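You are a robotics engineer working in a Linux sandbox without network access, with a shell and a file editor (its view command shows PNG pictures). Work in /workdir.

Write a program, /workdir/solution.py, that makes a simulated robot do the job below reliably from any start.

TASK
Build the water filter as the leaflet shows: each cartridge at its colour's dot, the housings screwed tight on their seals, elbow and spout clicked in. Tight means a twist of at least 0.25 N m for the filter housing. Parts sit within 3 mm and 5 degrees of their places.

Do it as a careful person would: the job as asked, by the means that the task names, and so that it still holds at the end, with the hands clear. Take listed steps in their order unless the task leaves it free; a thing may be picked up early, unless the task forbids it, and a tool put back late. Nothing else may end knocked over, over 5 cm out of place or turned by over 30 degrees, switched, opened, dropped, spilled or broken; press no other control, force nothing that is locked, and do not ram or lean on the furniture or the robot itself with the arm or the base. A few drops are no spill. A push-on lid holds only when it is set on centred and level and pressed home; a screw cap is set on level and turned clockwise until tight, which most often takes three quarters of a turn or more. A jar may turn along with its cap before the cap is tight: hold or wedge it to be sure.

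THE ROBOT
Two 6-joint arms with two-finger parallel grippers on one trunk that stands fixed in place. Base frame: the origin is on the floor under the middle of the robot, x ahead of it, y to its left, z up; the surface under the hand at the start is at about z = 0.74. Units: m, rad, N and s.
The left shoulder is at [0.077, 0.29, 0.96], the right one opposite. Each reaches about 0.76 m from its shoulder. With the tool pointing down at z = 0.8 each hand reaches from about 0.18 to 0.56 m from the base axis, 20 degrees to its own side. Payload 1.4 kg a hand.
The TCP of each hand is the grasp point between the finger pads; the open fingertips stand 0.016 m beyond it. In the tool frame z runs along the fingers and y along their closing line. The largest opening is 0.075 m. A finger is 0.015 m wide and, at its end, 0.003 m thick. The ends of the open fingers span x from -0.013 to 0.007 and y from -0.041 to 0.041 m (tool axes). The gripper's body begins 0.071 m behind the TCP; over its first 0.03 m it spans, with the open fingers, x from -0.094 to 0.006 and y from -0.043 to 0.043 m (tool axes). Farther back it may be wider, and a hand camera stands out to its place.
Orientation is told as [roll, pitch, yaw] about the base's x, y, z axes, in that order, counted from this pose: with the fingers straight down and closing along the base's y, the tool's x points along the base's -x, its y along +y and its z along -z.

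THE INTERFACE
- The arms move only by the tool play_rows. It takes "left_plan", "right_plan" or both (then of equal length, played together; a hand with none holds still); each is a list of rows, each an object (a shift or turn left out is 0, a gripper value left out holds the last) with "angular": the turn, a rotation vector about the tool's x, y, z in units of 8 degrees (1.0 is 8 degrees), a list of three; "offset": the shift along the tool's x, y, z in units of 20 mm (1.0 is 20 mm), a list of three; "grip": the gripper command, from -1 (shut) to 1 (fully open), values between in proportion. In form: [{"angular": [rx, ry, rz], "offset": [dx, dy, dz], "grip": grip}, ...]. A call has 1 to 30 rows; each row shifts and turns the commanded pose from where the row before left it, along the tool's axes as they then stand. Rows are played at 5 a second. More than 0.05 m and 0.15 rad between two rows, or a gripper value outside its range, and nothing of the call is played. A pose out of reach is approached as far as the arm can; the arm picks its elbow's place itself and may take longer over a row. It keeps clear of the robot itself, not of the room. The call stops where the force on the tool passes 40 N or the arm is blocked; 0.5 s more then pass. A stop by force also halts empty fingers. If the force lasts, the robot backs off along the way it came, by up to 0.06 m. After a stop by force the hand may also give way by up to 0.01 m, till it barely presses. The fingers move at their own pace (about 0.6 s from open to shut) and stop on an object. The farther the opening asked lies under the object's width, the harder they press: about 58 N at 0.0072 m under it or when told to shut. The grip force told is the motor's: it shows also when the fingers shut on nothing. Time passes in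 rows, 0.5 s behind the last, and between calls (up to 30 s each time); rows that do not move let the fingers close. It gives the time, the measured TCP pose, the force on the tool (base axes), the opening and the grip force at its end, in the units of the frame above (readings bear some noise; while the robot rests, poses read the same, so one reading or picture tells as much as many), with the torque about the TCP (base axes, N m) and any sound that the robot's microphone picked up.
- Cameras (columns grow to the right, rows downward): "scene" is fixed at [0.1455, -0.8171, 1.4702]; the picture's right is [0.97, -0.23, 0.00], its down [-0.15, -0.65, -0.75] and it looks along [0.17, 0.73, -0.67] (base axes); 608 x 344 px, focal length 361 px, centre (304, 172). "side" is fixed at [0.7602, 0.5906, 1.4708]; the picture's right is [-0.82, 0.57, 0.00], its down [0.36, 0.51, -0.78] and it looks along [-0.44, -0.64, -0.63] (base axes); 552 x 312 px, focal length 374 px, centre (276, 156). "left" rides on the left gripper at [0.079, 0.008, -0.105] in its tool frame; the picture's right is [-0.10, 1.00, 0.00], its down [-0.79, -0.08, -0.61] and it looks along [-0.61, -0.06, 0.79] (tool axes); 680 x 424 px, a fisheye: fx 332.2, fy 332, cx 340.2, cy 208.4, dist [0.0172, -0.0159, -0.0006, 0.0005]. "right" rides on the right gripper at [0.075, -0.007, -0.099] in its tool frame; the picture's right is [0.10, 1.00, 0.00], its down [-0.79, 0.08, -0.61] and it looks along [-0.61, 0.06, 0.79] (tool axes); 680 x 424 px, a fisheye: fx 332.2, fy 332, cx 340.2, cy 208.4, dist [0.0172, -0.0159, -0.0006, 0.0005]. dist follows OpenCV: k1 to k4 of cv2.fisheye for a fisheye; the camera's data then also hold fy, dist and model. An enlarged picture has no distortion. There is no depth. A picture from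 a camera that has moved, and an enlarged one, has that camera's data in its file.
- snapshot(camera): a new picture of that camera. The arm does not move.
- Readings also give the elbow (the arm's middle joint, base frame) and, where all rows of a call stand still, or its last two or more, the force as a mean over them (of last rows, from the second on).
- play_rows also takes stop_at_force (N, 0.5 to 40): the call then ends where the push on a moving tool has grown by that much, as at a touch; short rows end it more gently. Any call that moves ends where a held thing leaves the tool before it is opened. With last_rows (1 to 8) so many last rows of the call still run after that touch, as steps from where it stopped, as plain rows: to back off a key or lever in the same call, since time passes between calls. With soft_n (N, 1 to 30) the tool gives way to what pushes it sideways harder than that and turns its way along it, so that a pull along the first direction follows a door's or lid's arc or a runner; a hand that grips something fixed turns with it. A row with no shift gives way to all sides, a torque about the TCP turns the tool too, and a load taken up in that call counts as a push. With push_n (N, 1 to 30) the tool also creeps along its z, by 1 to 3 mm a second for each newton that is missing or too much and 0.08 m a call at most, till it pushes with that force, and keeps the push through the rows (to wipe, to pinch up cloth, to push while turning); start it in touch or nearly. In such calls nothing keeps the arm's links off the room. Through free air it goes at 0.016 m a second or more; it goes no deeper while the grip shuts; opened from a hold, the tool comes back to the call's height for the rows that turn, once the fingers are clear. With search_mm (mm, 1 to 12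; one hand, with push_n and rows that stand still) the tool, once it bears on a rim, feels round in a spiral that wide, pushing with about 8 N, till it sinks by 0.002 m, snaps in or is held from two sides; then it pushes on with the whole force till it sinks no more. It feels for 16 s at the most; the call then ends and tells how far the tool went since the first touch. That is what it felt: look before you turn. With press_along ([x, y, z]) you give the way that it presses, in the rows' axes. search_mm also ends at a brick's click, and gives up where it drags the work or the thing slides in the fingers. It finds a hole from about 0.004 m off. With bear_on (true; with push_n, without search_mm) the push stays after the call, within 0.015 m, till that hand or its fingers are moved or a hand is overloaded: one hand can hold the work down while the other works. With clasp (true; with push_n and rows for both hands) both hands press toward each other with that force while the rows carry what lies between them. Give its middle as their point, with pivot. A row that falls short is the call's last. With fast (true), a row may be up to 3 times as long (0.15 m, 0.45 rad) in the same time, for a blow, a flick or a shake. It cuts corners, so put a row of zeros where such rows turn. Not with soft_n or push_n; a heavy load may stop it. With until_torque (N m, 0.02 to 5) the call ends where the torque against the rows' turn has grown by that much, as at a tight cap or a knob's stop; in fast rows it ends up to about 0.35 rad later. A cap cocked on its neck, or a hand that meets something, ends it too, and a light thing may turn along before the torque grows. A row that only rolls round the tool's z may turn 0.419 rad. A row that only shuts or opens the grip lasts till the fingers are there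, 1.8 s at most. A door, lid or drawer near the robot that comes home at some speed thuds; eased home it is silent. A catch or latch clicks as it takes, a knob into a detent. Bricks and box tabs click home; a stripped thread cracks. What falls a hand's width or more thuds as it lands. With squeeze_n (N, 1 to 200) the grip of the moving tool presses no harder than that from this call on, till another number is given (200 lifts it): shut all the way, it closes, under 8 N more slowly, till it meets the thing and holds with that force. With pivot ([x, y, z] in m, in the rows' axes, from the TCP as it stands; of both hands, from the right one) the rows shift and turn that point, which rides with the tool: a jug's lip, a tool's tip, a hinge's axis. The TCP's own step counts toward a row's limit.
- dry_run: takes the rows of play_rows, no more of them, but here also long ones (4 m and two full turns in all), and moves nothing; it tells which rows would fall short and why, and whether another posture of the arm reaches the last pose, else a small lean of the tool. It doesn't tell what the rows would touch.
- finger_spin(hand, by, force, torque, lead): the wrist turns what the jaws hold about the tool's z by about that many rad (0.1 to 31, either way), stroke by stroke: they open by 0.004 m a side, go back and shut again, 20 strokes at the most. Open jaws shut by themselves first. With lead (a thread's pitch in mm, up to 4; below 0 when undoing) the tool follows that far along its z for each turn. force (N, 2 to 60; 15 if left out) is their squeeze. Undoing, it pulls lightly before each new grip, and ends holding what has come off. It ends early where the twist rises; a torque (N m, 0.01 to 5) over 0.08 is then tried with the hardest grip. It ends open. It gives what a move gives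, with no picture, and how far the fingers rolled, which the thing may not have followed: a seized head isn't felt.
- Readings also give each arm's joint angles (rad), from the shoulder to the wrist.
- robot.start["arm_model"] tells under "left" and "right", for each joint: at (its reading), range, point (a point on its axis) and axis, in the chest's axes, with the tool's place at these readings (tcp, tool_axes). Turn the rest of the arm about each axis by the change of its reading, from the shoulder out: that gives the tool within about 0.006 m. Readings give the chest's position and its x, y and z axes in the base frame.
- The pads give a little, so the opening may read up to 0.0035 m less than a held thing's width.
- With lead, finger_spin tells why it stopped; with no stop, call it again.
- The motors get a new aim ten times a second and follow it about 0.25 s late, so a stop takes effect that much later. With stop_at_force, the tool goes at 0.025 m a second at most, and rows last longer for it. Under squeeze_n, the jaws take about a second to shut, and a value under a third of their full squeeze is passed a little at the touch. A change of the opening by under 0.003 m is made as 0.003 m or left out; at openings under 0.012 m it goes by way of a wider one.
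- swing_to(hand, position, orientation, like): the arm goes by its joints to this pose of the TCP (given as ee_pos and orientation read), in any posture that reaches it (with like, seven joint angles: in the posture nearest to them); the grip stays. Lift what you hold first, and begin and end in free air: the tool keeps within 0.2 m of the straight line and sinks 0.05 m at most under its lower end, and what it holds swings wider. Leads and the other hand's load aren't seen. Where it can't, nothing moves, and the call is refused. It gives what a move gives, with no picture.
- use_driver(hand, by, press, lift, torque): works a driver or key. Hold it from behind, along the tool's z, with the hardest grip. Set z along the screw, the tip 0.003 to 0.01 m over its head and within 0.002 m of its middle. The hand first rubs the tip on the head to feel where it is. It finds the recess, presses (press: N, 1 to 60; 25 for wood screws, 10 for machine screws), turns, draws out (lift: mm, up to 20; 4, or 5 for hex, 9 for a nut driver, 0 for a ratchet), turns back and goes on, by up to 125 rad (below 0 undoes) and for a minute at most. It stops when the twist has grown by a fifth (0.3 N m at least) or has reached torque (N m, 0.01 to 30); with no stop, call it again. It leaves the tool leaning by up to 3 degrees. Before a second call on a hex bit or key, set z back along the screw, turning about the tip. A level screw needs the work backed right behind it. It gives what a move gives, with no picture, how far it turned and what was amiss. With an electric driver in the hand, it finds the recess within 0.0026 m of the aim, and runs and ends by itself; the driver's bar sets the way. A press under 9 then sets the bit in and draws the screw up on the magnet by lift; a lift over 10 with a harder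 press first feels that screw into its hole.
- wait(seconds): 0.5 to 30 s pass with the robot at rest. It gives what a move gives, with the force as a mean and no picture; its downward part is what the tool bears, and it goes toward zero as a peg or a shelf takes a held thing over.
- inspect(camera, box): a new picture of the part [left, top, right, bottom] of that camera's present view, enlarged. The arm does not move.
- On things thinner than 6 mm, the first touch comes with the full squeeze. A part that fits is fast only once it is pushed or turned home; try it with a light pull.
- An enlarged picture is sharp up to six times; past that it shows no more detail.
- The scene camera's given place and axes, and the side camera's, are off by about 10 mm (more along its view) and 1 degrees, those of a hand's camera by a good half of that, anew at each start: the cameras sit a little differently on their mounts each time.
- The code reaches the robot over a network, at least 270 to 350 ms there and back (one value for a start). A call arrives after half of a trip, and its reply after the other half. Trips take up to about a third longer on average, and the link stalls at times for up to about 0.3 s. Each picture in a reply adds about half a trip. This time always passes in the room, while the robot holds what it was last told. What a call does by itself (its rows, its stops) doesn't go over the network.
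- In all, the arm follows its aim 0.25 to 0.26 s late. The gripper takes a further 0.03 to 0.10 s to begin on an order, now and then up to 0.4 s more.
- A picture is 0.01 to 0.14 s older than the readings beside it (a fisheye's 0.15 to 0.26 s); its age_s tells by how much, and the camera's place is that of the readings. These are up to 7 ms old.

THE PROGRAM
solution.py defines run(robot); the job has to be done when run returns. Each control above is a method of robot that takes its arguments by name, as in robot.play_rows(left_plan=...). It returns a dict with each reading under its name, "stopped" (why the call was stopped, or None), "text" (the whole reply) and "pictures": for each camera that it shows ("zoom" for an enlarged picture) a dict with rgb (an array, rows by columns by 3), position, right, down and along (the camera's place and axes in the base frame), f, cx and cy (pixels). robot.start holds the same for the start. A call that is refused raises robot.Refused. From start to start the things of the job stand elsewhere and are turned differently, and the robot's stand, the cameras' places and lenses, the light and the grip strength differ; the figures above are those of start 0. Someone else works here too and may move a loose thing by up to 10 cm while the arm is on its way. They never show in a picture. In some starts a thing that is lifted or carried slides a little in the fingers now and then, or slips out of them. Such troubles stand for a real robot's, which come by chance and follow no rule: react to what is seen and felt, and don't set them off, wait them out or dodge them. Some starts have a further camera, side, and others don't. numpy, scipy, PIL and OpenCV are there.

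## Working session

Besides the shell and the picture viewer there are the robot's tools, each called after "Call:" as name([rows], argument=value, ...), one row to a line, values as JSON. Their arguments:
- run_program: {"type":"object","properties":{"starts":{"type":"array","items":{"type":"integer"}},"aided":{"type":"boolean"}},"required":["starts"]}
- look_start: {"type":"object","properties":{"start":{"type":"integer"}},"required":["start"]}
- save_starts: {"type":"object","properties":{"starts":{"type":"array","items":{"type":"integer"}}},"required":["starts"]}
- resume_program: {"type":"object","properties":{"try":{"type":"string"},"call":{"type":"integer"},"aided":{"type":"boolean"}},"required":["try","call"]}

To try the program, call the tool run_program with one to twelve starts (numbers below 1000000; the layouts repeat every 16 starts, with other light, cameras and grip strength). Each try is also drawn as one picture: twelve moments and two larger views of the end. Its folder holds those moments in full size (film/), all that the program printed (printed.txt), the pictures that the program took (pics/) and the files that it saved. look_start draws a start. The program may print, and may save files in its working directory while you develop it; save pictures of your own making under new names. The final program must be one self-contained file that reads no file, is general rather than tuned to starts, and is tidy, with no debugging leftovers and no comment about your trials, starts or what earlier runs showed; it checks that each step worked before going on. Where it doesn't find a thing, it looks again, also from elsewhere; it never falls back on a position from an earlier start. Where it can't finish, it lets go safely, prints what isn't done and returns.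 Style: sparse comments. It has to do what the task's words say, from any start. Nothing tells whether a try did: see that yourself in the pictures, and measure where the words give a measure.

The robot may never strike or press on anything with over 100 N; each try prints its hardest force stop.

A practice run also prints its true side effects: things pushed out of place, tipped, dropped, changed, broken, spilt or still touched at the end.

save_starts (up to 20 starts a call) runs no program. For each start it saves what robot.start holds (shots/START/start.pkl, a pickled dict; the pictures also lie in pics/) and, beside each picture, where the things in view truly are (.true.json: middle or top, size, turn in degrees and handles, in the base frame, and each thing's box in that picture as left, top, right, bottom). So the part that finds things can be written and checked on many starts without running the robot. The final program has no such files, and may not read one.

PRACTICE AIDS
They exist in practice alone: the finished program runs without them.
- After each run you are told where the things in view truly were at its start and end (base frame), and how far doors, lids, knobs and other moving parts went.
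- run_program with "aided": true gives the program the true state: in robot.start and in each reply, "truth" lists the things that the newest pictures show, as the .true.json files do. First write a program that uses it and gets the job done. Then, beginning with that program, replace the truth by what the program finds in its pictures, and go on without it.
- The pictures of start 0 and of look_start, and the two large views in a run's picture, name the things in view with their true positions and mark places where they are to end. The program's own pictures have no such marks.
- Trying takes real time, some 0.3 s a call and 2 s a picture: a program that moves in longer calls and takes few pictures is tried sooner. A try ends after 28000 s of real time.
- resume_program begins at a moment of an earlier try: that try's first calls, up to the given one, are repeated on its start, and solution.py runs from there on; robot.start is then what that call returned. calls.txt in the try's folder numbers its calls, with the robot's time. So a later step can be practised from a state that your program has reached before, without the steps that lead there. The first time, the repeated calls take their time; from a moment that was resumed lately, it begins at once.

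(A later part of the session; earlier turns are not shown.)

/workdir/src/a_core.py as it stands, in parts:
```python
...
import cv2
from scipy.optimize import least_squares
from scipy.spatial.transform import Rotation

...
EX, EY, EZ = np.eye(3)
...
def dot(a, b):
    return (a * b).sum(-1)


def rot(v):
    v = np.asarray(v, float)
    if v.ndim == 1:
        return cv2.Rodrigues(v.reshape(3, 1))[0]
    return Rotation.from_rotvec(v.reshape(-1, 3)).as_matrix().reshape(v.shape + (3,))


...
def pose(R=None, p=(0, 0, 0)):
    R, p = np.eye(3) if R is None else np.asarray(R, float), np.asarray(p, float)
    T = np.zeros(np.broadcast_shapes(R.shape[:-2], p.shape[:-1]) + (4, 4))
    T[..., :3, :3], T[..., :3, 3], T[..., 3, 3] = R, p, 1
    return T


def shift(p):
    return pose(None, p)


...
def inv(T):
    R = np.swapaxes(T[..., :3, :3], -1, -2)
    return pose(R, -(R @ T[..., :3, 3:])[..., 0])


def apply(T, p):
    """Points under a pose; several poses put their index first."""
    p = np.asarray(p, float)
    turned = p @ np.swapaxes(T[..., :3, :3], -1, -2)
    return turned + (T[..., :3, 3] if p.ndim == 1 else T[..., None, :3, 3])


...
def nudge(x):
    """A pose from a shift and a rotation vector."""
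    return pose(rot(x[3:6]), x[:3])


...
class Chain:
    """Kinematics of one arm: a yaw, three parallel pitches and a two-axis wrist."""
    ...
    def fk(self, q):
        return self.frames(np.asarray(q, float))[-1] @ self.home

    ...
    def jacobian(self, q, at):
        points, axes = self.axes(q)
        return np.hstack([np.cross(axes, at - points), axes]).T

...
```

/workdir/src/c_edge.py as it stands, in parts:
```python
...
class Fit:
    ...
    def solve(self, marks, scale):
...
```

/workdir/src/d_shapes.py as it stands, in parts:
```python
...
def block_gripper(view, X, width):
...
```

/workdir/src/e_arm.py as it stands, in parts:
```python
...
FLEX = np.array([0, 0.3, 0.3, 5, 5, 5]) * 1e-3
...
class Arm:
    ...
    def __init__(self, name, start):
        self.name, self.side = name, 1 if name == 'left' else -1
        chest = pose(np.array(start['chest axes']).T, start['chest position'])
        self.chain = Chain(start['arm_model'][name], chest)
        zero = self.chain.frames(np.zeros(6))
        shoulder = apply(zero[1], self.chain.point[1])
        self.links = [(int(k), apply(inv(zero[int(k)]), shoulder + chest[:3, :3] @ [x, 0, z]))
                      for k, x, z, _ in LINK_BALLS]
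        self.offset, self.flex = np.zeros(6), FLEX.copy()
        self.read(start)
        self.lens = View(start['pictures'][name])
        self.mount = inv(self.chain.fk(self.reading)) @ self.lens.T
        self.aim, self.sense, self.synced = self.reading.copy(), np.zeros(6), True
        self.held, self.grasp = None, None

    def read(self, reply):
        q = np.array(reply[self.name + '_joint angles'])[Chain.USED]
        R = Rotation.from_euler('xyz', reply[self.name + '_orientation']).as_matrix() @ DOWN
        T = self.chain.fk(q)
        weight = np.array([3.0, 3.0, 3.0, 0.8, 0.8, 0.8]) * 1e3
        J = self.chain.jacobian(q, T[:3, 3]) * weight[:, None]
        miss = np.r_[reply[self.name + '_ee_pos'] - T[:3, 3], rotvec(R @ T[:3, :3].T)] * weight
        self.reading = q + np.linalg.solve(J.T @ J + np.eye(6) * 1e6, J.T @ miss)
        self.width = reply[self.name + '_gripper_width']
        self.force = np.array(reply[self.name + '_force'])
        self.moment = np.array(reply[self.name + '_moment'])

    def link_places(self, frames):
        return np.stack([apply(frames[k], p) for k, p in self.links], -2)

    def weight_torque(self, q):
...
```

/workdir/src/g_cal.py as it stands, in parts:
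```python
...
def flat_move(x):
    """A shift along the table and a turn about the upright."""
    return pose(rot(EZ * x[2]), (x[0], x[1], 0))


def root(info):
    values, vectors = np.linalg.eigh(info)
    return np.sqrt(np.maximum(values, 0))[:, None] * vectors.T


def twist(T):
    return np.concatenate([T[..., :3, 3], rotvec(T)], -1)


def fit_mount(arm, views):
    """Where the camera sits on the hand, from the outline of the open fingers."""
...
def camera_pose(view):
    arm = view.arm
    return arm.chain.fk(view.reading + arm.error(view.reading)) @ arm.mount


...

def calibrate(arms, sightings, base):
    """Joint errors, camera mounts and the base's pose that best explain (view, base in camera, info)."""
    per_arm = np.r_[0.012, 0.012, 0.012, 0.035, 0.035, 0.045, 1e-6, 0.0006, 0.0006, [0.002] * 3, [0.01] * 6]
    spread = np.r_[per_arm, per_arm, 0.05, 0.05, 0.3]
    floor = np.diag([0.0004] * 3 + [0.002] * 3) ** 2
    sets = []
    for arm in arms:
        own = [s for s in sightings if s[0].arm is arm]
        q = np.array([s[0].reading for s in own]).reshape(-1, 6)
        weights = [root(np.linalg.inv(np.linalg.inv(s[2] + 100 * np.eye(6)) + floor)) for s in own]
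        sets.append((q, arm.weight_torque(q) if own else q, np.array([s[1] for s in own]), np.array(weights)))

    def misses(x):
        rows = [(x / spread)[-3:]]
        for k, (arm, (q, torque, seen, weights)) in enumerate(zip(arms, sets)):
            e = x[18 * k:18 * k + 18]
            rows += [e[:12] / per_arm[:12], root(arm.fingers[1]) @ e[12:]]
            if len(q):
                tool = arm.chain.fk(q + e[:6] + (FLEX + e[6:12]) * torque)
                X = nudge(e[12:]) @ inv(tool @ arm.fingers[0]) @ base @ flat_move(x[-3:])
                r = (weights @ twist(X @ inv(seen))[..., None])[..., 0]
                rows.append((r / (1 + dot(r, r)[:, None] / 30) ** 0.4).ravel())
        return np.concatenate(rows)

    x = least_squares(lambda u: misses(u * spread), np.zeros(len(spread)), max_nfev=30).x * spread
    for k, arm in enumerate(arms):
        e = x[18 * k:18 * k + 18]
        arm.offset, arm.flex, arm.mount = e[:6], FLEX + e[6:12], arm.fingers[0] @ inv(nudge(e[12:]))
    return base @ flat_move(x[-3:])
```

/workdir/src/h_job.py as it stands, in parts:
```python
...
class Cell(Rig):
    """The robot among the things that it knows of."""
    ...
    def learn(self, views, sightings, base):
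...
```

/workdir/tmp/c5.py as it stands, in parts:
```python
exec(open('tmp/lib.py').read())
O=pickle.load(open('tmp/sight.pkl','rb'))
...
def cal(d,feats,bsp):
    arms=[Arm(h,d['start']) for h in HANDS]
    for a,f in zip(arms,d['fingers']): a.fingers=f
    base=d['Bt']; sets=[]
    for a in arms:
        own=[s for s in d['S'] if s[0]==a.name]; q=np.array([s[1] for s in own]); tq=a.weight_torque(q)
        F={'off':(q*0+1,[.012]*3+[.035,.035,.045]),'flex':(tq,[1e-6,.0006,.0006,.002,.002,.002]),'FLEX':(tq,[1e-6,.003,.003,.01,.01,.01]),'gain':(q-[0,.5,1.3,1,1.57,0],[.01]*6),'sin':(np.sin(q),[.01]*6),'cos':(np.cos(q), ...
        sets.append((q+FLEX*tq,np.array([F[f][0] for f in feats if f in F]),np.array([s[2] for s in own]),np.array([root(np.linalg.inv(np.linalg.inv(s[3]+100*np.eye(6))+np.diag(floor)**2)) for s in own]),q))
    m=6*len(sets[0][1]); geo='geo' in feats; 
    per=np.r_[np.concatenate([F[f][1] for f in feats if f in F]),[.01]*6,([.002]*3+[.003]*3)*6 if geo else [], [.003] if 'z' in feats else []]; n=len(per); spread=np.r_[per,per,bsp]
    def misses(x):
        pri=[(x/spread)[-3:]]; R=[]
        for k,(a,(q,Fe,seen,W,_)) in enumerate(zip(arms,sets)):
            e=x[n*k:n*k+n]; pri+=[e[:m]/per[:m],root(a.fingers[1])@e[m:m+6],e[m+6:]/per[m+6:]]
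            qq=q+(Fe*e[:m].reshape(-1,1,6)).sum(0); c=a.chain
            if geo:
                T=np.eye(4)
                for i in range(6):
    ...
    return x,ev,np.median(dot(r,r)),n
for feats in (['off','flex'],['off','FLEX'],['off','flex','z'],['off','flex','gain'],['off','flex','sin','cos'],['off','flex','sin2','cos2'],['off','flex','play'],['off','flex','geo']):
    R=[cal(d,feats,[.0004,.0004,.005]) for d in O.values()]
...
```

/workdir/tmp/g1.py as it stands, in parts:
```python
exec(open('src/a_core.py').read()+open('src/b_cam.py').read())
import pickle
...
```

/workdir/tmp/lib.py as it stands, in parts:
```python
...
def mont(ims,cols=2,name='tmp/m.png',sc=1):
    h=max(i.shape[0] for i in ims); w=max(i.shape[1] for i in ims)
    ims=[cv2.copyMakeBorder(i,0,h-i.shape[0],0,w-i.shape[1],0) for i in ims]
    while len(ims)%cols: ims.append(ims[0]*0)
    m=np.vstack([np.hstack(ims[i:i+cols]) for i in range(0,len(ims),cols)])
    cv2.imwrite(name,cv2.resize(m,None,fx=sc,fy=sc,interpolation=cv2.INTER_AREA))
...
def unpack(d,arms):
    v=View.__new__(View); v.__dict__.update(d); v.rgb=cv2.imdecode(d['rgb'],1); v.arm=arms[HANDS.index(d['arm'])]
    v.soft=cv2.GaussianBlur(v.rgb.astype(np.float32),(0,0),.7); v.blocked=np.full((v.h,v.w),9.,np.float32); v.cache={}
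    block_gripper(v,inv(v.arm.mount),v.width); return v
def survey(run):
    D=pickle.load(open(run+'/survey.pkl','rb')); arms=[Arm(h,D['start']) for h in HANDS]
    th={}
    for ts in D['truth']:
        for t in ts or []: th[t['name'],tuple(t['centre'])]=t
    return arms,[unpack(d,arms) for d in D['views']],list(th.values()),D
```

```bash
cd /workdir; python - <<'E'
s=open('tmp/c5.py').read()
s=s[:s.index("for feats in (['off'")].replace("([.002]*3+[.003]*3)*6 if geo else []","GEO if geo else []")
s+='''
def g(t,r): return np.concatenate([[a]*3+[b]*3 for a,b in zip(np.broadcast_to(t,6),np.broadcast_to(r,6))])+1e-7
for name,GEO in (('t2',g(.002,0)),('r3',g(0,.003)),('t1r3',g(.001,.003)),('t1',g(.001,0)),('t3',g(.003,0)),('tbase',g([.005,0,0,0,0,0],0)),('tbase5+rbase',g([.005,0,0,0,0,0],[.005,0,0,0,0,0])),('tbase5+t1',g([.005,.001,.001,.001,.001,.001],0)),('tb5 rb5 t1 r2',g([.005]+[.001]*5,[.005]+[.002]*5)),('tb5 rb5 r3',g([.005]+[0]*5,[.005]+[.003]*5))):
    R=[cal(d,['off','flex','geo'],[.0004,.0004,.005]) for d in O.values()]
    print(name,'evidence',round(sum(r[1] for r in R)),np.array([r[1] for r in R]).round(0),np.array([r[2] for r in R]).round(1))
    if name=='tbase5+rbase':
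        for r in R: print('     ',(r[0][18:24]*1000).round(1),(r[0][r[3]+18:r[3]+24]*1000).round(1))
'''
open('tmp/c6.py','w').write(s)
E
python tmp/c6.py
```

```text
t2 evidence 2203 [330. 307. 223. 231. 303. 310. 268. 231.] [3.8 3.5 1.3 2.5 3.4 2.5 2.2 2.2]
r3 evidence 2438 [390. 347. 220. 283. 365. 316. 293. 224.] [5.4 5.6 2.  4.1 7.7 3.  4.5 1.9]
t1r3 evidence 2275 [362. 317. 220. 240. 326. 306. 277. 226.] [3.9 3.  1.2 2.1 4.6 1.6 2.8 1.4]
t1 evidence 2298 [368. 324. 215. 238. 338. 312. 281. 223.] [8.2 6.2 1.7 3.  6.  3.  3.9 2.4]
t3 evidence 2203 [319. 305. 232. 236. 292. 313. 266. 240.] [3.4 3.6 1.1 2.4 2.9 2.3 2.  2. ]
tbase evidence 2056 [292. 286. 215. 229. 269. 299. 247. 219.] [3.2 3.7 1.9 3.6 4.5 3.6 2.9 2.5]
tbase5+rbase evidence 2028 [286. 286. 217. 225. 262. 290. 244. 218.] [2.2 3.7 1.4 2.4 3.  2.5 1.9 2. ]
      [ 1.8  0.2 -0.9 -2.9 -9.6 -1.1] [14.   4.5 -3.1 -2.4 -3.2 -0.2]
      [ 6.4 -3.1  0.1  3.4 -2.6 -0.5] [11.   0.1 -1.3 -3.2 -1.6 -0.4]
      [-3.5  1.5 -1.3  2.8 -0.9  0.1] [ 0.1  0.3 -1.5 -3.2  0.7 -0.5]
      [ 1.2 -1.8  1.   3.  -7.7  0.4] [-6.9 -1.6 -3.9 -1.2  1.3 -0.4]
      [ 9.6  4.4 -2.8  2.1 -0.5  2.2] [ 9.6 -1.3  0.1 -8.  -5.  -2.2]
      [ 7.6 -0.5 -0.7  7.  -8.   1.7] [ 3.1 -2.5 -0.7 -4.1 -2.4  1.5]
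      [-0.5  2.2 -1.3 -1.7 -0.7  0.7] [10.1  0.5 -4.1 -6.1 -0.6 -2.9]
      [ 2.4  0.1  1.2  1.1 -5.4  1.4] [ 2.5 -0.1  0.3  0.3 -6.4  0.8]
tbase5+t1 evidence 2076 [295. 288. 220. 228. 270. 301. 249. 225.] [3.3 3.6 1.4 2.9 3.2 2.9 2.3 2.4]
tb5 rb5 t1 r2 evidence 2066 [293. 286. 223. 229. 265. 294. 250. 227.] [1.5 1.9 1.  1.6 2.5 1.6 2.  1.3]
tb5 rb5 r3 evidence 2053 [290. 283. 221. 231. 262. 291. 249. 225.] [1.6 1.6 1.3 2.2 3.  1.5 1.9 1.5]
```

```bash
cd /workdir; python - <<'E'
s=open('src/g_cal.py').read()
s=s[:s.index('def calibrate')]+'''def calibrate(arms, sightings, base):
    """Joint errors, camera mounts and the base's pose that best explain (view, base in camera, info)."""
    per_arm = np.r_[[0.012] * 3, 0.035, 0.035, 0.045, 1e-6, 0.0007, 0.0007, [0.003] * 3,
                    0.0015, 0.0015, 0.002, 0.004, 0.004, 1e-6, [0.01] * 6]
    spread = np.r_[per_arm, per_arm, 0.05, 0.05, 0.3]
    floor = np.diag([0.0004] * 3 + [0.002] * 3) ** 2
    sets = []
    for arm in arms:
        own = [s for s in sightings if s[0].arm is arm]
        q = np.array([s[0].reading for s in own]).reshape(-1, 6)
        weights = [root(np.linalg.inv(np.linalg.inv(s[2] + 100 * np.eye(6)) + floor)) for s in own]
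        sets.append((q, arm.weight_torque(q) if own else q, np.array([s[1] for s in own]), np.array(weights)))

    def misses(x):
        prior, seen = [(x / spread)[-3:]], [np.zeros((0, 6))]
        for arm, e, (q, torque, found, weights) in zip(arms, x[:-3].reshape(2, -1), sets):
            prior += [e[:18] / per_arm[:18], root(arm.fingers[1]) @ e[18:]]
            if len(q):
                tool = arm.footing(e[12:18]) @ arm.motors.fk(q + e[:6] + (FLEX + e[6:12]) * torque)
                X = nudge(e[18:]) @ inv(tool @ arm.fingers[0]) @ base @ flat_move(x[-3:])
                seen.append((weights @ twist(X @ inv(found))[..., None])[..., 0])
        return np.concatenate(prior), np.vstack(seen)

    x = np.zeros(len(spread))
    for scale in (1e5, 1e3, 100, 30, 15, 15):
        prior, r = misses(x)
        flat = lambda prior, seen: np.r_[prior, (seen / np.sqrt(1 + dot(r, r) / scale)[:, None]).ravel()]
        J = np.stack([(flat(*misses(x + d)) - flat(prior, r)) * 1e3 for d in np.diag(spread * 1e-3)], 1)
        x = x - spread * np.linalg.solve(J.T @ J, J.T @ flat(prior, r))
    for arm, e in zip(arms, x[:-3].reshape(2, -1)):
        arm.offset, arm.flex, arm.mount = e[:6], FLEX + e[6:12], arm.fingers[0] @ inv(nudge(e[18:]))
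        arm.chain = Chain(arm.model, arm.footing(e[12:18]) @ arm.chest)
    return base @ flat_move(x[-3:])
'''
open('src/g_cal.py','w').write(s)
s=open('src/e_arm.py').read()
s=s.replace('''        chest = pose(np.array(start['chest axes']).T, start['chest position'])
        self.chain = Chain(start['arm_model'][name], chest)
''','''        self.chest = pose(Rotation.from_matrix(np.array(start['chest axes']).T).as_matrix(), start['chest position'])
        self.model = start['arm_model'][name]
        self.chain = self.motors = Chain(self.model, self.chest)
''').replace('shoulder + chest[:3','shoulder + self.chest[:3')
s=s.replace('''        T = self.chain.fk(q)
        weight''','''        T = self.motors.fk(q)
        weight''').replace("J = self.chain.jacobian(q, T","J = self.motors.jacobian(q, T")
s=s.replace('''    def link_places''','''    def footing(self, x):
        """A small move of the whole arm about its foot."""
        return shift(self.motors.point[0]) @ nudge(x) @ shift(-self.motors.point[0])

    def link_places''')
open('src/e_arm.py','w').write(s)
s=open('src/a_core.py').read().replace('from scipy.optimize import least_squares\n','')
open('src/a_core.py','w').write(s)
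s=open('tmp/lib.py').read()
s+='''
def calibrated(run):
    import os
    arms,V,th,D=survey(run); f=run+'/cal2.pkl'
    if not os.path.exists(f):
        for a in arms: fit_mount(a,[v for v in V if v.arm is a][:6])
        for v in V: v.T=camera_pose(v)
        c=Cell.__new__(Cell); c.arms=arms; S={}; B=c.learn(V,S,D['B']); B=c.learn(V,S,B)
        pickle.dump(([(a.offset,a.flex,a.mount,a.chain.__dict__,a.fingers) for a in arms],B),open(f,'wb'))
    C,B=pickle.load(open(f,'rb'))
    for a,c in zip(arms,C):
        a.offset,a.flex,a.mount,_,a.fingers=c; a.chain=Chain.__new__(Chain); a.chain.__dict__.update(c[3])
    for v in V: v.T=camera_pose(v); v.blocked[:]=9; block_gripper(v,inv(v.arm.mount),v.width)
    b=[t for t in th if 'base' in t['name']][0]; G=B@inv(pose(rot(EZ*np.radians(b['yaw'])),b['centre'][:2]+[.74]))
    for t in th: t['p']=apply(G,t['centre']); t['a']=np.radians(t['yaw'])+np.arctan2(G[1,0],G[0,0])
    return arms,V,th,B
'''
open('tmp/lib.py','w').write(s)
E
cat > tmp/z1.py <<'E'
exec(open('tmp/lib.py').read())
ims=[]
for run in ('runs/009_start21','runs/009_start23'):
    arms,V,th,B=calibrated(run)
    Z=[unpack(d,arms) for d in pickle.load(open(run+'/zoom.pkl','rb'))['views']]
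    ims+=[cv2.resize(v.rgb[:,:,::-1],(190,190),interpolation=cv2.INTER_AREA) for v in Z]
    print(len(Z))
mont(ims,10)
E
python tmp/z1.py
```

```text
25
25
```

View /workdir/tmp/m.png

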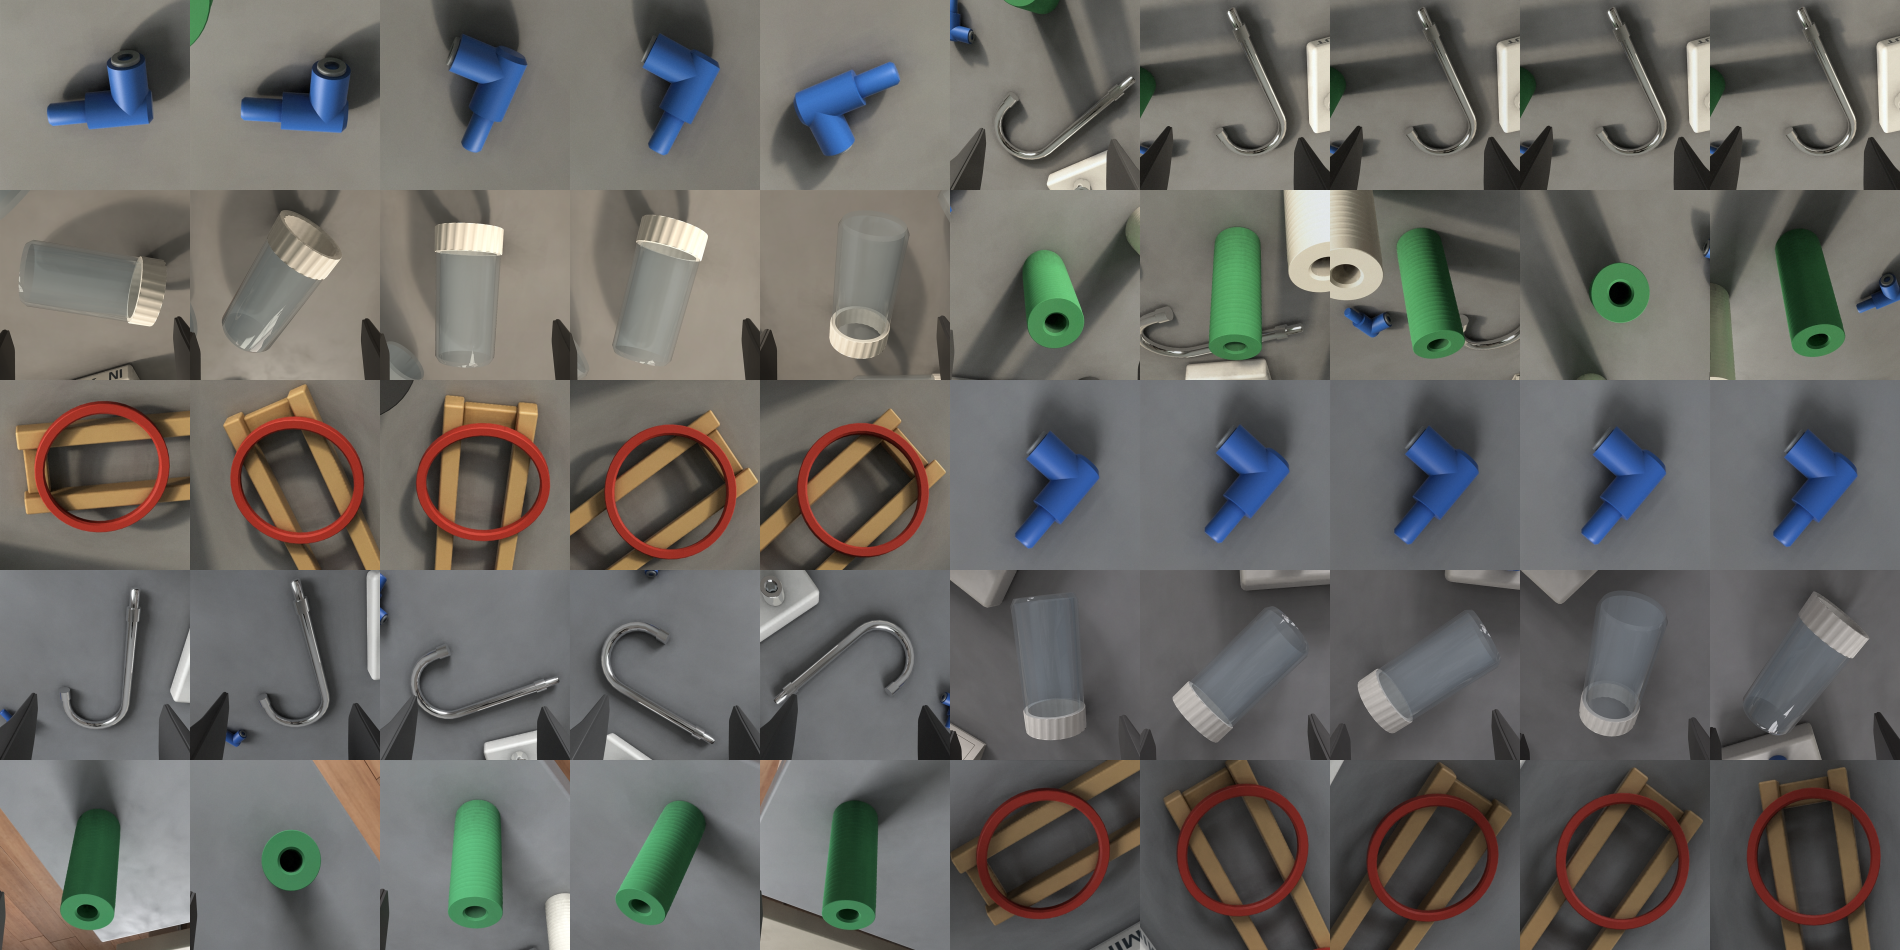

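Call:
run_program(starts=[24,25,26,27,28,29,30,31], aided=true)

```text
start 24: the program crashed; ended at 122 s after 62 calls; force stops 0; side effects: none; picture: runs/010_start24/film.png
truly, at the start (base frame, m): water filter base middle [0.538, 0.059, 0.77], turned -73.0 degrees; red seal middle [0.333, 0.038, 0.751], turned -74.0 degrees; white filter cartridge middle [0.456, -0.365, 0.789], turned -100.0 degrees; red seal middle [0.358, -0.048, 0.751], turned -74.0 degrees; black filter cartridge middle [0.353, -0.226, 0.789], turned 46.0 degrees; red seal middle [0.383, -0.135, 0.751], turned -74.0 degrees; green filter cartridge middle [0.444, -0.514, 0.789], turned -36.0 degrees; filter housing middle [0.321, 0.224, 0.769], turned -16.0 degrees; filter housing middle [0.425, 0.418, 0.769], turned 4.0 degrees; filter housing middle [0.592, 0.315, 0.769], turned 166.0 degrees; swan-neck spout middle [0.67, -0.296, 0.747], turned -75.0 degrees; blue inlet elbow middle [0.518, -0.31, 0.748], turned -101.0 degrees; wooden rest middle [0.358, -0.048, 0.744], turned -74.0 degrees
truly, at the end (base frame, m): water filter base middle [0.538, 0.059, 0.77], turned -73.0 degrees; red seal middle [0.333, 0.038, 0.751], turned -74.0 degrees; white filter cartridge middle [0.456, -0.365, 0.789], turned -100.0 degrees; red seal middle [0.358, -0.048, 0.751], turned -74.0 degrees; black filter cartridge middle [0.353, -0.226, 0.789], turned 46.0 degrees; red seal middle [0.383, -0.135, 0.751], turned -74.0 degrees; green filter cartridge middle [0.444, -0.514, 0.789], turned -36.0 degrees; filter housing middle [0.321, 0.224, 0.769], turned -16.0 degrees; filter housing middle [0.425, 0.418, 0.769], turned 4.0 degrees; filter housing middle [0.592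, 0.315, 0.769], turned 166.0 degrees; swan-neck spout middle [0.67, -0.296, 0.747], turned -75.0 degrees; blue inlet elbow middle [0.518, -0.31, 0.748], turned -101.0 degrees; wooden rest middle [0.358, -0.048, 0.744], turned -74.0 degrees; leaflet middle [0.812, 0.017, 0.873], turned -92.0 degrees
cpu 6.3 25 [0.5323 0.053 ] -73.6
Traceback (most recent call last):
  File "solution.py", line 1228, in run
    d=unit(C[:,:3,3]-p); ch=[int(d[:,2].argmax())]
                                 ~~~~~~~~~~~~~^^
ValueError: attempt to get argmax of an empty sequence

start 25: the program ran to its end; ended at 83 s after 41 calls; force stops 0; side effects: none; picture: runs/010_start25/film.png
truly, at the start (base frame, m): water filter base middle [0.459, 0.173, 0.77], turned 76.0 degrees; red seal middle [0.298, 0.161, 0.751], turned -95.0 degrees; white filter cartridge middle [0.339, -0.282, 0.789], turned -66.0 degrees; red seal middle [0.291, 0.071, 0.751], turned -95.0 degrees; black filter cartridge middle [0.322, -0.158, 0.789], turned -53.0 degrees; red seal middle [0.284, -0.018, 0.751], turned -95.0 degrees; green filter cartridge middle [0.421, -0.283, 0.789], turned -155.0 degrees; filter housing middle [0.295, 0.347, 0.769], turned 104.0 degrees; filter housing middle [0.297, 0.518, 0.769], turned -83.0 degrees; filter housing middle [0.483, 0.506, 0.769], turned 47.0 degrees; swan-neck spout middle [0.528, -0.142, 0.747], turned -75.0 degrees; blue inlet elbow middle [0.58, -0.255, 0.748], turned -102.0 degrees; wooden rest middle [0.291, 0.071, 0.744], turned -95.0 degrees; tall plate hoop middle [0.44, -0.712, 0.798], turned -90.0 degrees; low plate hoop middle [0.44, -0.747, 0.782], turned -90.0 degrees; tall plate hoop middle [0.44, -0.78, 0.798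], turned -90.0 degrees
truly, at the end (base frame, m): water filter base middle [0.459, 0.173, 0.77], turned 76.0 degrees; red seal middle [0.298, 0.161, 0.751], turned -95.0 degrees; white filter cartridge middle [0.339, -0.282, 0.789], turned -66.0 degrees; red seal middle [0.291, 0.071, 0.751], turned -95.0 degrees; black filter cartridge middle [0.322, -0.158, 0.789], turned -53.0 degrees; red seal middle [0.284, -0.018, 0.751], turned -95.0 degrees; green filter cartridge middle [0.421, -0.283, 0.789], turned -155.0 degrees; filter housing middle [0.295, 0.347, 0.769], turned 104.0 degrees; filter housing middle [0.297, 0.518, 0.769], turned -83.0 degrees; filter housing middle [0.483, 0.506, 0.769], turned 47.0 degrees; swan-neck spout middle [0.528, -0.142, 0.747], turned -75.0 degrees; blue inlet elbow middle [0.58, -0.255, 0.748], turned -102.0 degrees; wooden rest middle [0.291, 0.071, 0.744], turned -95.0 degrees; tall plate hoop middle [0.44, -0.712, 0.798], turned -90.0 degrees; leaflet middle [0.736, 0.18, 0.873], turned -100.0 degrees; low plate hoop middle [0.44, -0.747, 0.782], turned -90.0 degrees
cpu 5.8 19 [0.4487 0.1716] 75.7

start 26: the program ran to its end; ended at 128 s after 62 calls; force stops 0; side effects: none; picture: runs/010_start26/film.png
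truly, at the start (base frame, m): water filter base middle [0.6, 0.033, 0.77], turned 104.0 degrees; red seal middle [0.425, 0.133, 0.751], turned -98.0 degrees; white filter cartridge middle [0.36, -0.175, 0.789], turned -40.0 degrees; red seal middle [0.413, 0.044, 0.751], turned -98.0 degrees; black filter cartridge middle [0.434, -0.124, 0.789], turned -94.0 degrees; red seal middle [0.4, -0.045, 0.751], turned -98.0 degrees; green filter cartridge middle [0.375, -0.255, 0.789], turned -136.0 degrees; filter housing middle [0.356, 0.268, 0.769], turned 50.0 degrees; filter housing middle [0.405, 0.452, 0.769], turned -85.0 degrees; filter housing middle [0.535, 0.345, 0.769], turned 101.0 degrees; swan-neck spout middle [0.594, -0.247, 0.747], turned -89.0 degrees; blue inlet elbow middle [0.457, -0.315, 0.748], turned -74.0 degrees; wooden rest middle [0.413, 0.044, 0.744], turned -98.0 degrees
truly, at the end (base frame, m): water filter base middle [0.6, 0.033, 0.77], turned 104.0 degrees; red seal middle [0.425, 0.133, 0.751], turned -98.0 degrees; white filter cartridge middle [0.36, -0.175, 0.789], turned -40.0 degrees; red seal middle [0.413, 0.044, 0.751], turned -98.0 degrees; black filter cartridge middle [0.434, -0.124, 0.789], turned -94.0 degrees; red seal middle [0.4, -0.045, 0.751], turned -98.0 degrees; green filter cartridge middle [0.375, -0.255, 0.789], turned -136.0 degrees; filter housing middle [0.356, 0.268, 0.769], turned 50.0 degrees; filter housing middle [0.405, 0.452, 0.769], turned -85.0 degrees; filter housing middle [0.535, 0.345, 0.769], turned 101.0 degrees; swan-neck spout middle [0.594, -0.247, 0.747], turned -89.0 degrees; blue inlet elbow middle [0.457, -0.315, 0.748], turned -74.0 degrees; wooden rest middle [0.413, 0.044,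 0.744], turned -98.0 degrees; leaflet middle [0.835, -0.015, 0.873], turned -95.0 degrees
cpu 5.9 29 [0.5931 0.0274] 103.1

start 27: the program ran to its end; ended at 107 s after 51 calls; force stops 0; side effects: none; picture: runs/010_start27/film.png
truly, at the start (base frame, m): water filter base middle [0.557, 0.096, 0.77], turned 91.0 degrees; red seal middle [0.265, 0.168, 0.751], turned -63.0 degrees; white filter cartridge middle [0.322, -0.278, 0.789], turned -138.0 degrees; red seal middle [0.306, 0.088, 0.751], turned -63.0 degrees; black filter cartridge middle [0.32, -0.138, 0.789], turned -153.0 degrees; red seal middle [0.347, 0.008, 0.751], turned -63.0 degrees; green filter cartridge middle [0.416, -0.382, 0.789], turned 91.0 degrees; filter housing middle [0.258, 0.289, 0.769], turned -139.0 degrees; filter housing middle [0.44, 0.453, 0.769], turned -37.0 degrees; filter housing middle [0.437, 0.306, 0.769], turned -93.0 degrees; swan-neck spout middle [0.504, -0.178, 0.747], turned -96.0 degrees; blue inlet elbow middle [0.392, -0.291, 0.748], turned -68.0 degrees; wooden rest middle [0.306, 0.088, 0.744], turned -63.0 degrees
truly, at the end (base frame, m): water filter base middle [0.557, 0.096, 0.77], turned 91.0 degrees; red seal middle [0.265, 0.168, 0.751], turned -63.0 degrees; white filter cartridge middle [0.322, -0.278, 0.789], turned -138.0 degrees; red seal middle [0.306, 0.088, 0.751], turned -63.0 degrees; black filter cartridge middle [0.32, -0.138, 0.789], turned -153.0 degrees; red seal middle [0.347, 0.008, 0.751], turned -63.0 degrees; green filter cartridge middle [0.416, -0.382, 0.789], turned 91.0 degrees; filter housing middle [0.258, 0.289, 0.769], turned -139.0 degrees; filter housing middle [0.44, 0.453,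 0.769], turned -37.0 degrees; filter housing middle [0.437, 0.306, 0.769], turned -93.0 degrees; swan-neck spout middle [0.504, -0.178, 0.747], turned -96.0 degrees; blue inlet elbow middle [0.392, -0.291, 0.748], turned -68.0 degrees; wooden rest middle [0.306, 0.088, 0.744], turned -63.0 degrees; leaflet middle [0.748, 0.107, 0.873], turned -88.0 degrees
cpu 6.0 24 [0.55   0.1034] 92.3

start 28: the program ran to its end; ended at 121 s after 56 calls; force stops 0; side effects: none; picture: runs/010_start28/film.png
truly, at the start (base frame, m): water filter base middle [0.557, -0.085, 0.77], turned 122.0 degrees; red seal middle [0.323, 0.006, 0.751], turned -92.0 degrees; white filter cartridge middle [0.362, -0.434, 0.789], turned 83.0 degrees; red seal middle [0.32, -0.084, 0.751], turned -92.0 degrees; black filter cartridge middle [0.407, -0.348, 0.789], turned -158.0 degrees; red seal middle [0.317, -0.174, 0.751], turned -92.0 degrees; green filter cartridge middle [0.442, -0.523, 0.789], turned 98.0 degrees; filter housing middle [0.328, 0.12, 0.769], turned -38.0 degrees; filter housing middle [0.553, 0.259, 0.769], turned -19.0 degrees; filter housing middle [0.483, 0.152, 0.769], turned 8.0 degrees; swan-neck spout middle [0.593, -0.335, 0.747], turned -91.0 degrees; blue inlet elbow middle [0.667, -0.424, 0.748], turned -78.0 degrees; wooden rest middle [0.32, -0.084, 0.744], turned -92.0 degrees
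truly, at the end (base frame, m): water filter base middle [0.557, -0.085, 0.77], turned 122.0 degrees; red seal middle [0.323, 0.006, 0.751], turned -92.0 degrees; white filter cartridge middle [0.362, -0.434, 0.789], turned 83.0 degrees; red seal middle [0.32, -0.084, 0.751], turned -92.0 degrees; black filter cartridge middle [0.407, -0.348, 0.789], turned -158.0 degrees; red seal middle [0.317, -0.174, 0.751], turned -92.0 degrees; green filter cartridge middle [0.442, -0.523, 0.789], turned 98.0 degrees; filter housing middle [0.328, 0.12, 0.769], turned -38.0 degrees; filter housing middle [0.553, 0.259, 0.769], turned -19.0 degrees; filter housing middle [0.483, 0.152, 0.769], turned 8.0 degrees; swan-neck spout middle [0.593, -0.335, 0.747], turned -91.0 degrees; blue inlet elbow middle [0.667, -0.424, 0.748], turned -78.0 degrees; wooden rest middle [0.32, -0.084, 0.744], turned -92.0 degrees; leaflet middle [0.828, -0.151, 0.873], turned -87.0 degrees
cpu 6.0 27 [ 0.5545 -0.0885] 121.9

start 29: the program ran to its end; ended at 117 s after 52 calls; force stops 0; side effects: none; picture: runs/010_start29/film.png
truly, at the start (base frame, m): water filter base middle [0.478, -0.017, 0.77], turned -108.0 degrees; red seal middle [0.288, 0.068, 0.751], turned -86.0 degrees; white filter cartridge middle [0.313, -0.195, 0.789], turned 117.0 degrees; red seal middle [0.295, -0.022, 0.751], turned -86.0 degrees; black filter cartridge middle [0.263, -0.275, 0.789], turned -1.0 degrees; red seal middle [0.302, -0.112, 0.751], turned -86.0 degrees; green filter cartridge middle [0.435, -0.508, 0.789], turned 172.0 degrees; filter housing middle [0.289, 0.207, 0.769], turned -152.0 degrees; filter housing middle [0.38, 0.387, 0.769], turned 148.0 degrees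; filter housing middle [0.583, 0.237, 0.769], turned 169.0 degrees; swan-neck spout middle [0.506, -0.289, 0.747], turned -89.0 degrees; blue inlet elbow middle [0.522, -0.425, 0.748], turned -89.0 degrees; wooden rest middle [0.295, -0.022, 0.744], turned -86.0 degrees
truly, at the end (base frame, m): water filter base middle [0.478, -0.017, 0.77], turned -108.0 degrees; red seal middle [0.288, 0.068, 0.751], turned -86.0 degrees; white filter cartridge middle [0.313, -0.195, 0.789], turned 117.0 degrees; red seal middle [0.295, -0.022, 0.751], turned -86.0 degrees; black filter cartridge middle [0.263, -0.275, 0.789], turned -1.0 degrees; red seal middle [0.302, -0.112, 0.751], turned -86.0 degrees; green filter cartridge middle [0.435, -0.508, 0.789], turned 172.0 degrees; filter housing middle [0.289, 0.207, 0.769], turned -152.0 degrees; filter housing middle [0.38, 0.387, 0.769], turned 148.0 degrees; filter housing middle [0.583, 0.237, 0.769], turned 169.0 degrees; swan-neck spout middle [0.506, -0.289, 0.747], turned -89.0 degrees; blue inlet elbow middle [0.522, -0.425, 0.748], turned -89.0 degrees; leaflet middle [0.746, -0.047, 0.873], turned -96.0 degrees; wooden rest middle [0.295, -0.022, 0.744], turned -86.0 degrees
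cpu 6.6 24 [ 0.4752 -0.0134] -107.1

start 30: the program ran to its end; ended at 86 s after 42 calls; force stops 0; side effects: none; picture: runs/010_start30/film.png
truly, at the start (base frame, m): water filter base middle [0.469, -0.017, 0.77], turned 119.0 degrees; red seal middle [0.25, 0.01, 0.751], turned -92.0 degrees; white filter cartridge middle [0.318, -0.269, 0.789], turned -72.0 degrees; red seal middle [0.246, -0.08, 0.751], turned -92.0 degrees; black filter cartridge middle [0.245, -0.259, 0.789], turned 75.0 degrees; red seal middle [0.243, -0.17, 0.751], turned -92.0 degrees; green filter cartridge middle [0.486, -0.511, 0.789], turned -166.0 degrees; filter housing middle [0.276, 0.254, 0.769], turned 163.0 degrees; filter housing middle [0.411, 0.375, 0.769], turned -164.0 degrees; filter housing middle [0.506, 0.237, 0.769], turned -35.0 degrees; swan-neck spout middle [0.506, -0.319, 0.747], turned -88.0 degrees; blue inlet elbow middle [0.312, -0.363, 0.748], turned -83.0 degrees; wooden rest middle [0.246, -0.08, 0.744], turned -92.0 degrees
truly, at the end (base frame, m): water filter base middle [0.469, -0.017, 0.77], turned 119.0 degrees; red seal middle [0.25, 0.01, 0.751], turned -92.0 degrees; white filter cartridge middle [0.318, -0.269, 0.789], turned -72.0 degrees; red seal middle [0.246, -0.08, 0.751], turned -92.0 degrees; black filter cartridge middle [0.245, -0.259, 0.789], turned 75.0 degrees; red seal middle [0.243, -0.17, 0.751], turned -92.0 degrees; green filter cartridge middle [0.486, -0.511, 0.789], turned -166.0 degrees; filter housing middle [0.276, 0.254, 0.769], turned 163.0 degrees; filter housing middle [0.411, 0.375, 0.769], turned -164.0 degrees; filter housing middle [0.506, 0.237, 0.769], turned -35.0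 degrees; swan-neck spout middle [0.506, -0.319, 0.747], turned -88.0 degrees; blue inlet elbow middle [0.312, -0.363, 0.748], turned -83.0 degrees; wooden rest middle [0.246, -0.08, 0.744], turned -92.0 degrees; leaflet middle [0.737, -0.054, 0.873], turned -87.0 degrees
cpu 5.8 20 [ 0.4679 -0.0199] 117.7

start 31: the program ran to its end; ended at 106 s after 46 calls; force stops 0; side effects: none; picture: runs/010_start31/film.png
truly, at the start (base frame, m): water filter base middle [0.4, -0.082, 0.77], turned -84.0 degrees; red seal middle [0.259, -0.009, 0.751], turned -84.0 degrees; white filter cartridge middle [0.287, -0.365, 0.789], turned 178.0 degrees; red seal middle [0.269, -0.098, 0.751], turned -84.0 degrees; black filter cartridge middle [0.233, -0.334, 0.789], turned -83.0 degrees; red seal middle [0.278, -0.188, 0.751], turned -84.0 degrees; green filter cartridge middle [0.373, -0.548, 0.789], turned 16.0 degrees; filter housing middle [0.265, 0.242, 0.769], turned 25.0 degrees; filter housing middle [0.424, 0.341, 0.769], turned -106.0 degrees; filter housing middle [0.45, 0.195, 0.769], turned 16.0 degrees; swan-neck spout middle [0.561, -0.361, 0.747], turned -93.0 degrees; blue inlet elbow middle [0.487, -0.46, 0.748], turned -86.0 degrees; wooden rest middle [0.269, -0.098, 0.744], turned -84.0 degrees; leaflet middle [0.67, 0.016, 0.873], turned -88.0 degrees
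truly, at the end (base frame, m): water filter base middle [0.4, -0.082, 0.77], turned -84.0 degrees; red seal middle [0.259, -0.009, 0.751], turned -84.0 degrees; white filter cartridge middle [0.287, -0.365, 0.789], turned 178.0 degrees; red seal middle [0.269, -0.098, 0.751], turned -84.0 degrees; black filter cartridge middle [0.233, -0.334, 0.789], turned -83.0 degrees; red seal middle [0.278, -0.188, 0.751], turned -84.0 degrees; green filter cartridge middle [0.373, -0.548, 0.789], turned 16.0 degrees; filter housing middle [0.265, 0.242, 0.769], turned 25.0 degrees; filter housing middle [0.424, 0.341, 0.769], turned -106.0 degrees; filter housing middle [0.45, 0.195, 0.769], turned 16.0 degrees; swan-neck spout middle [0.561, -0.361, 0.747], turned -93.0 degrees; blue inlet elbow middle [0.487, -0.46, 0.748], turned -86.0 degrees; wooden rest middle [0.269, -0.098, 0.744], turned -84.0 degrees; leaflet middle [0.67, 0.016, 0.873], turned -88.0 degrees
cpu 6.0 21 [ 0.3918 -0.0877] -85.2
```

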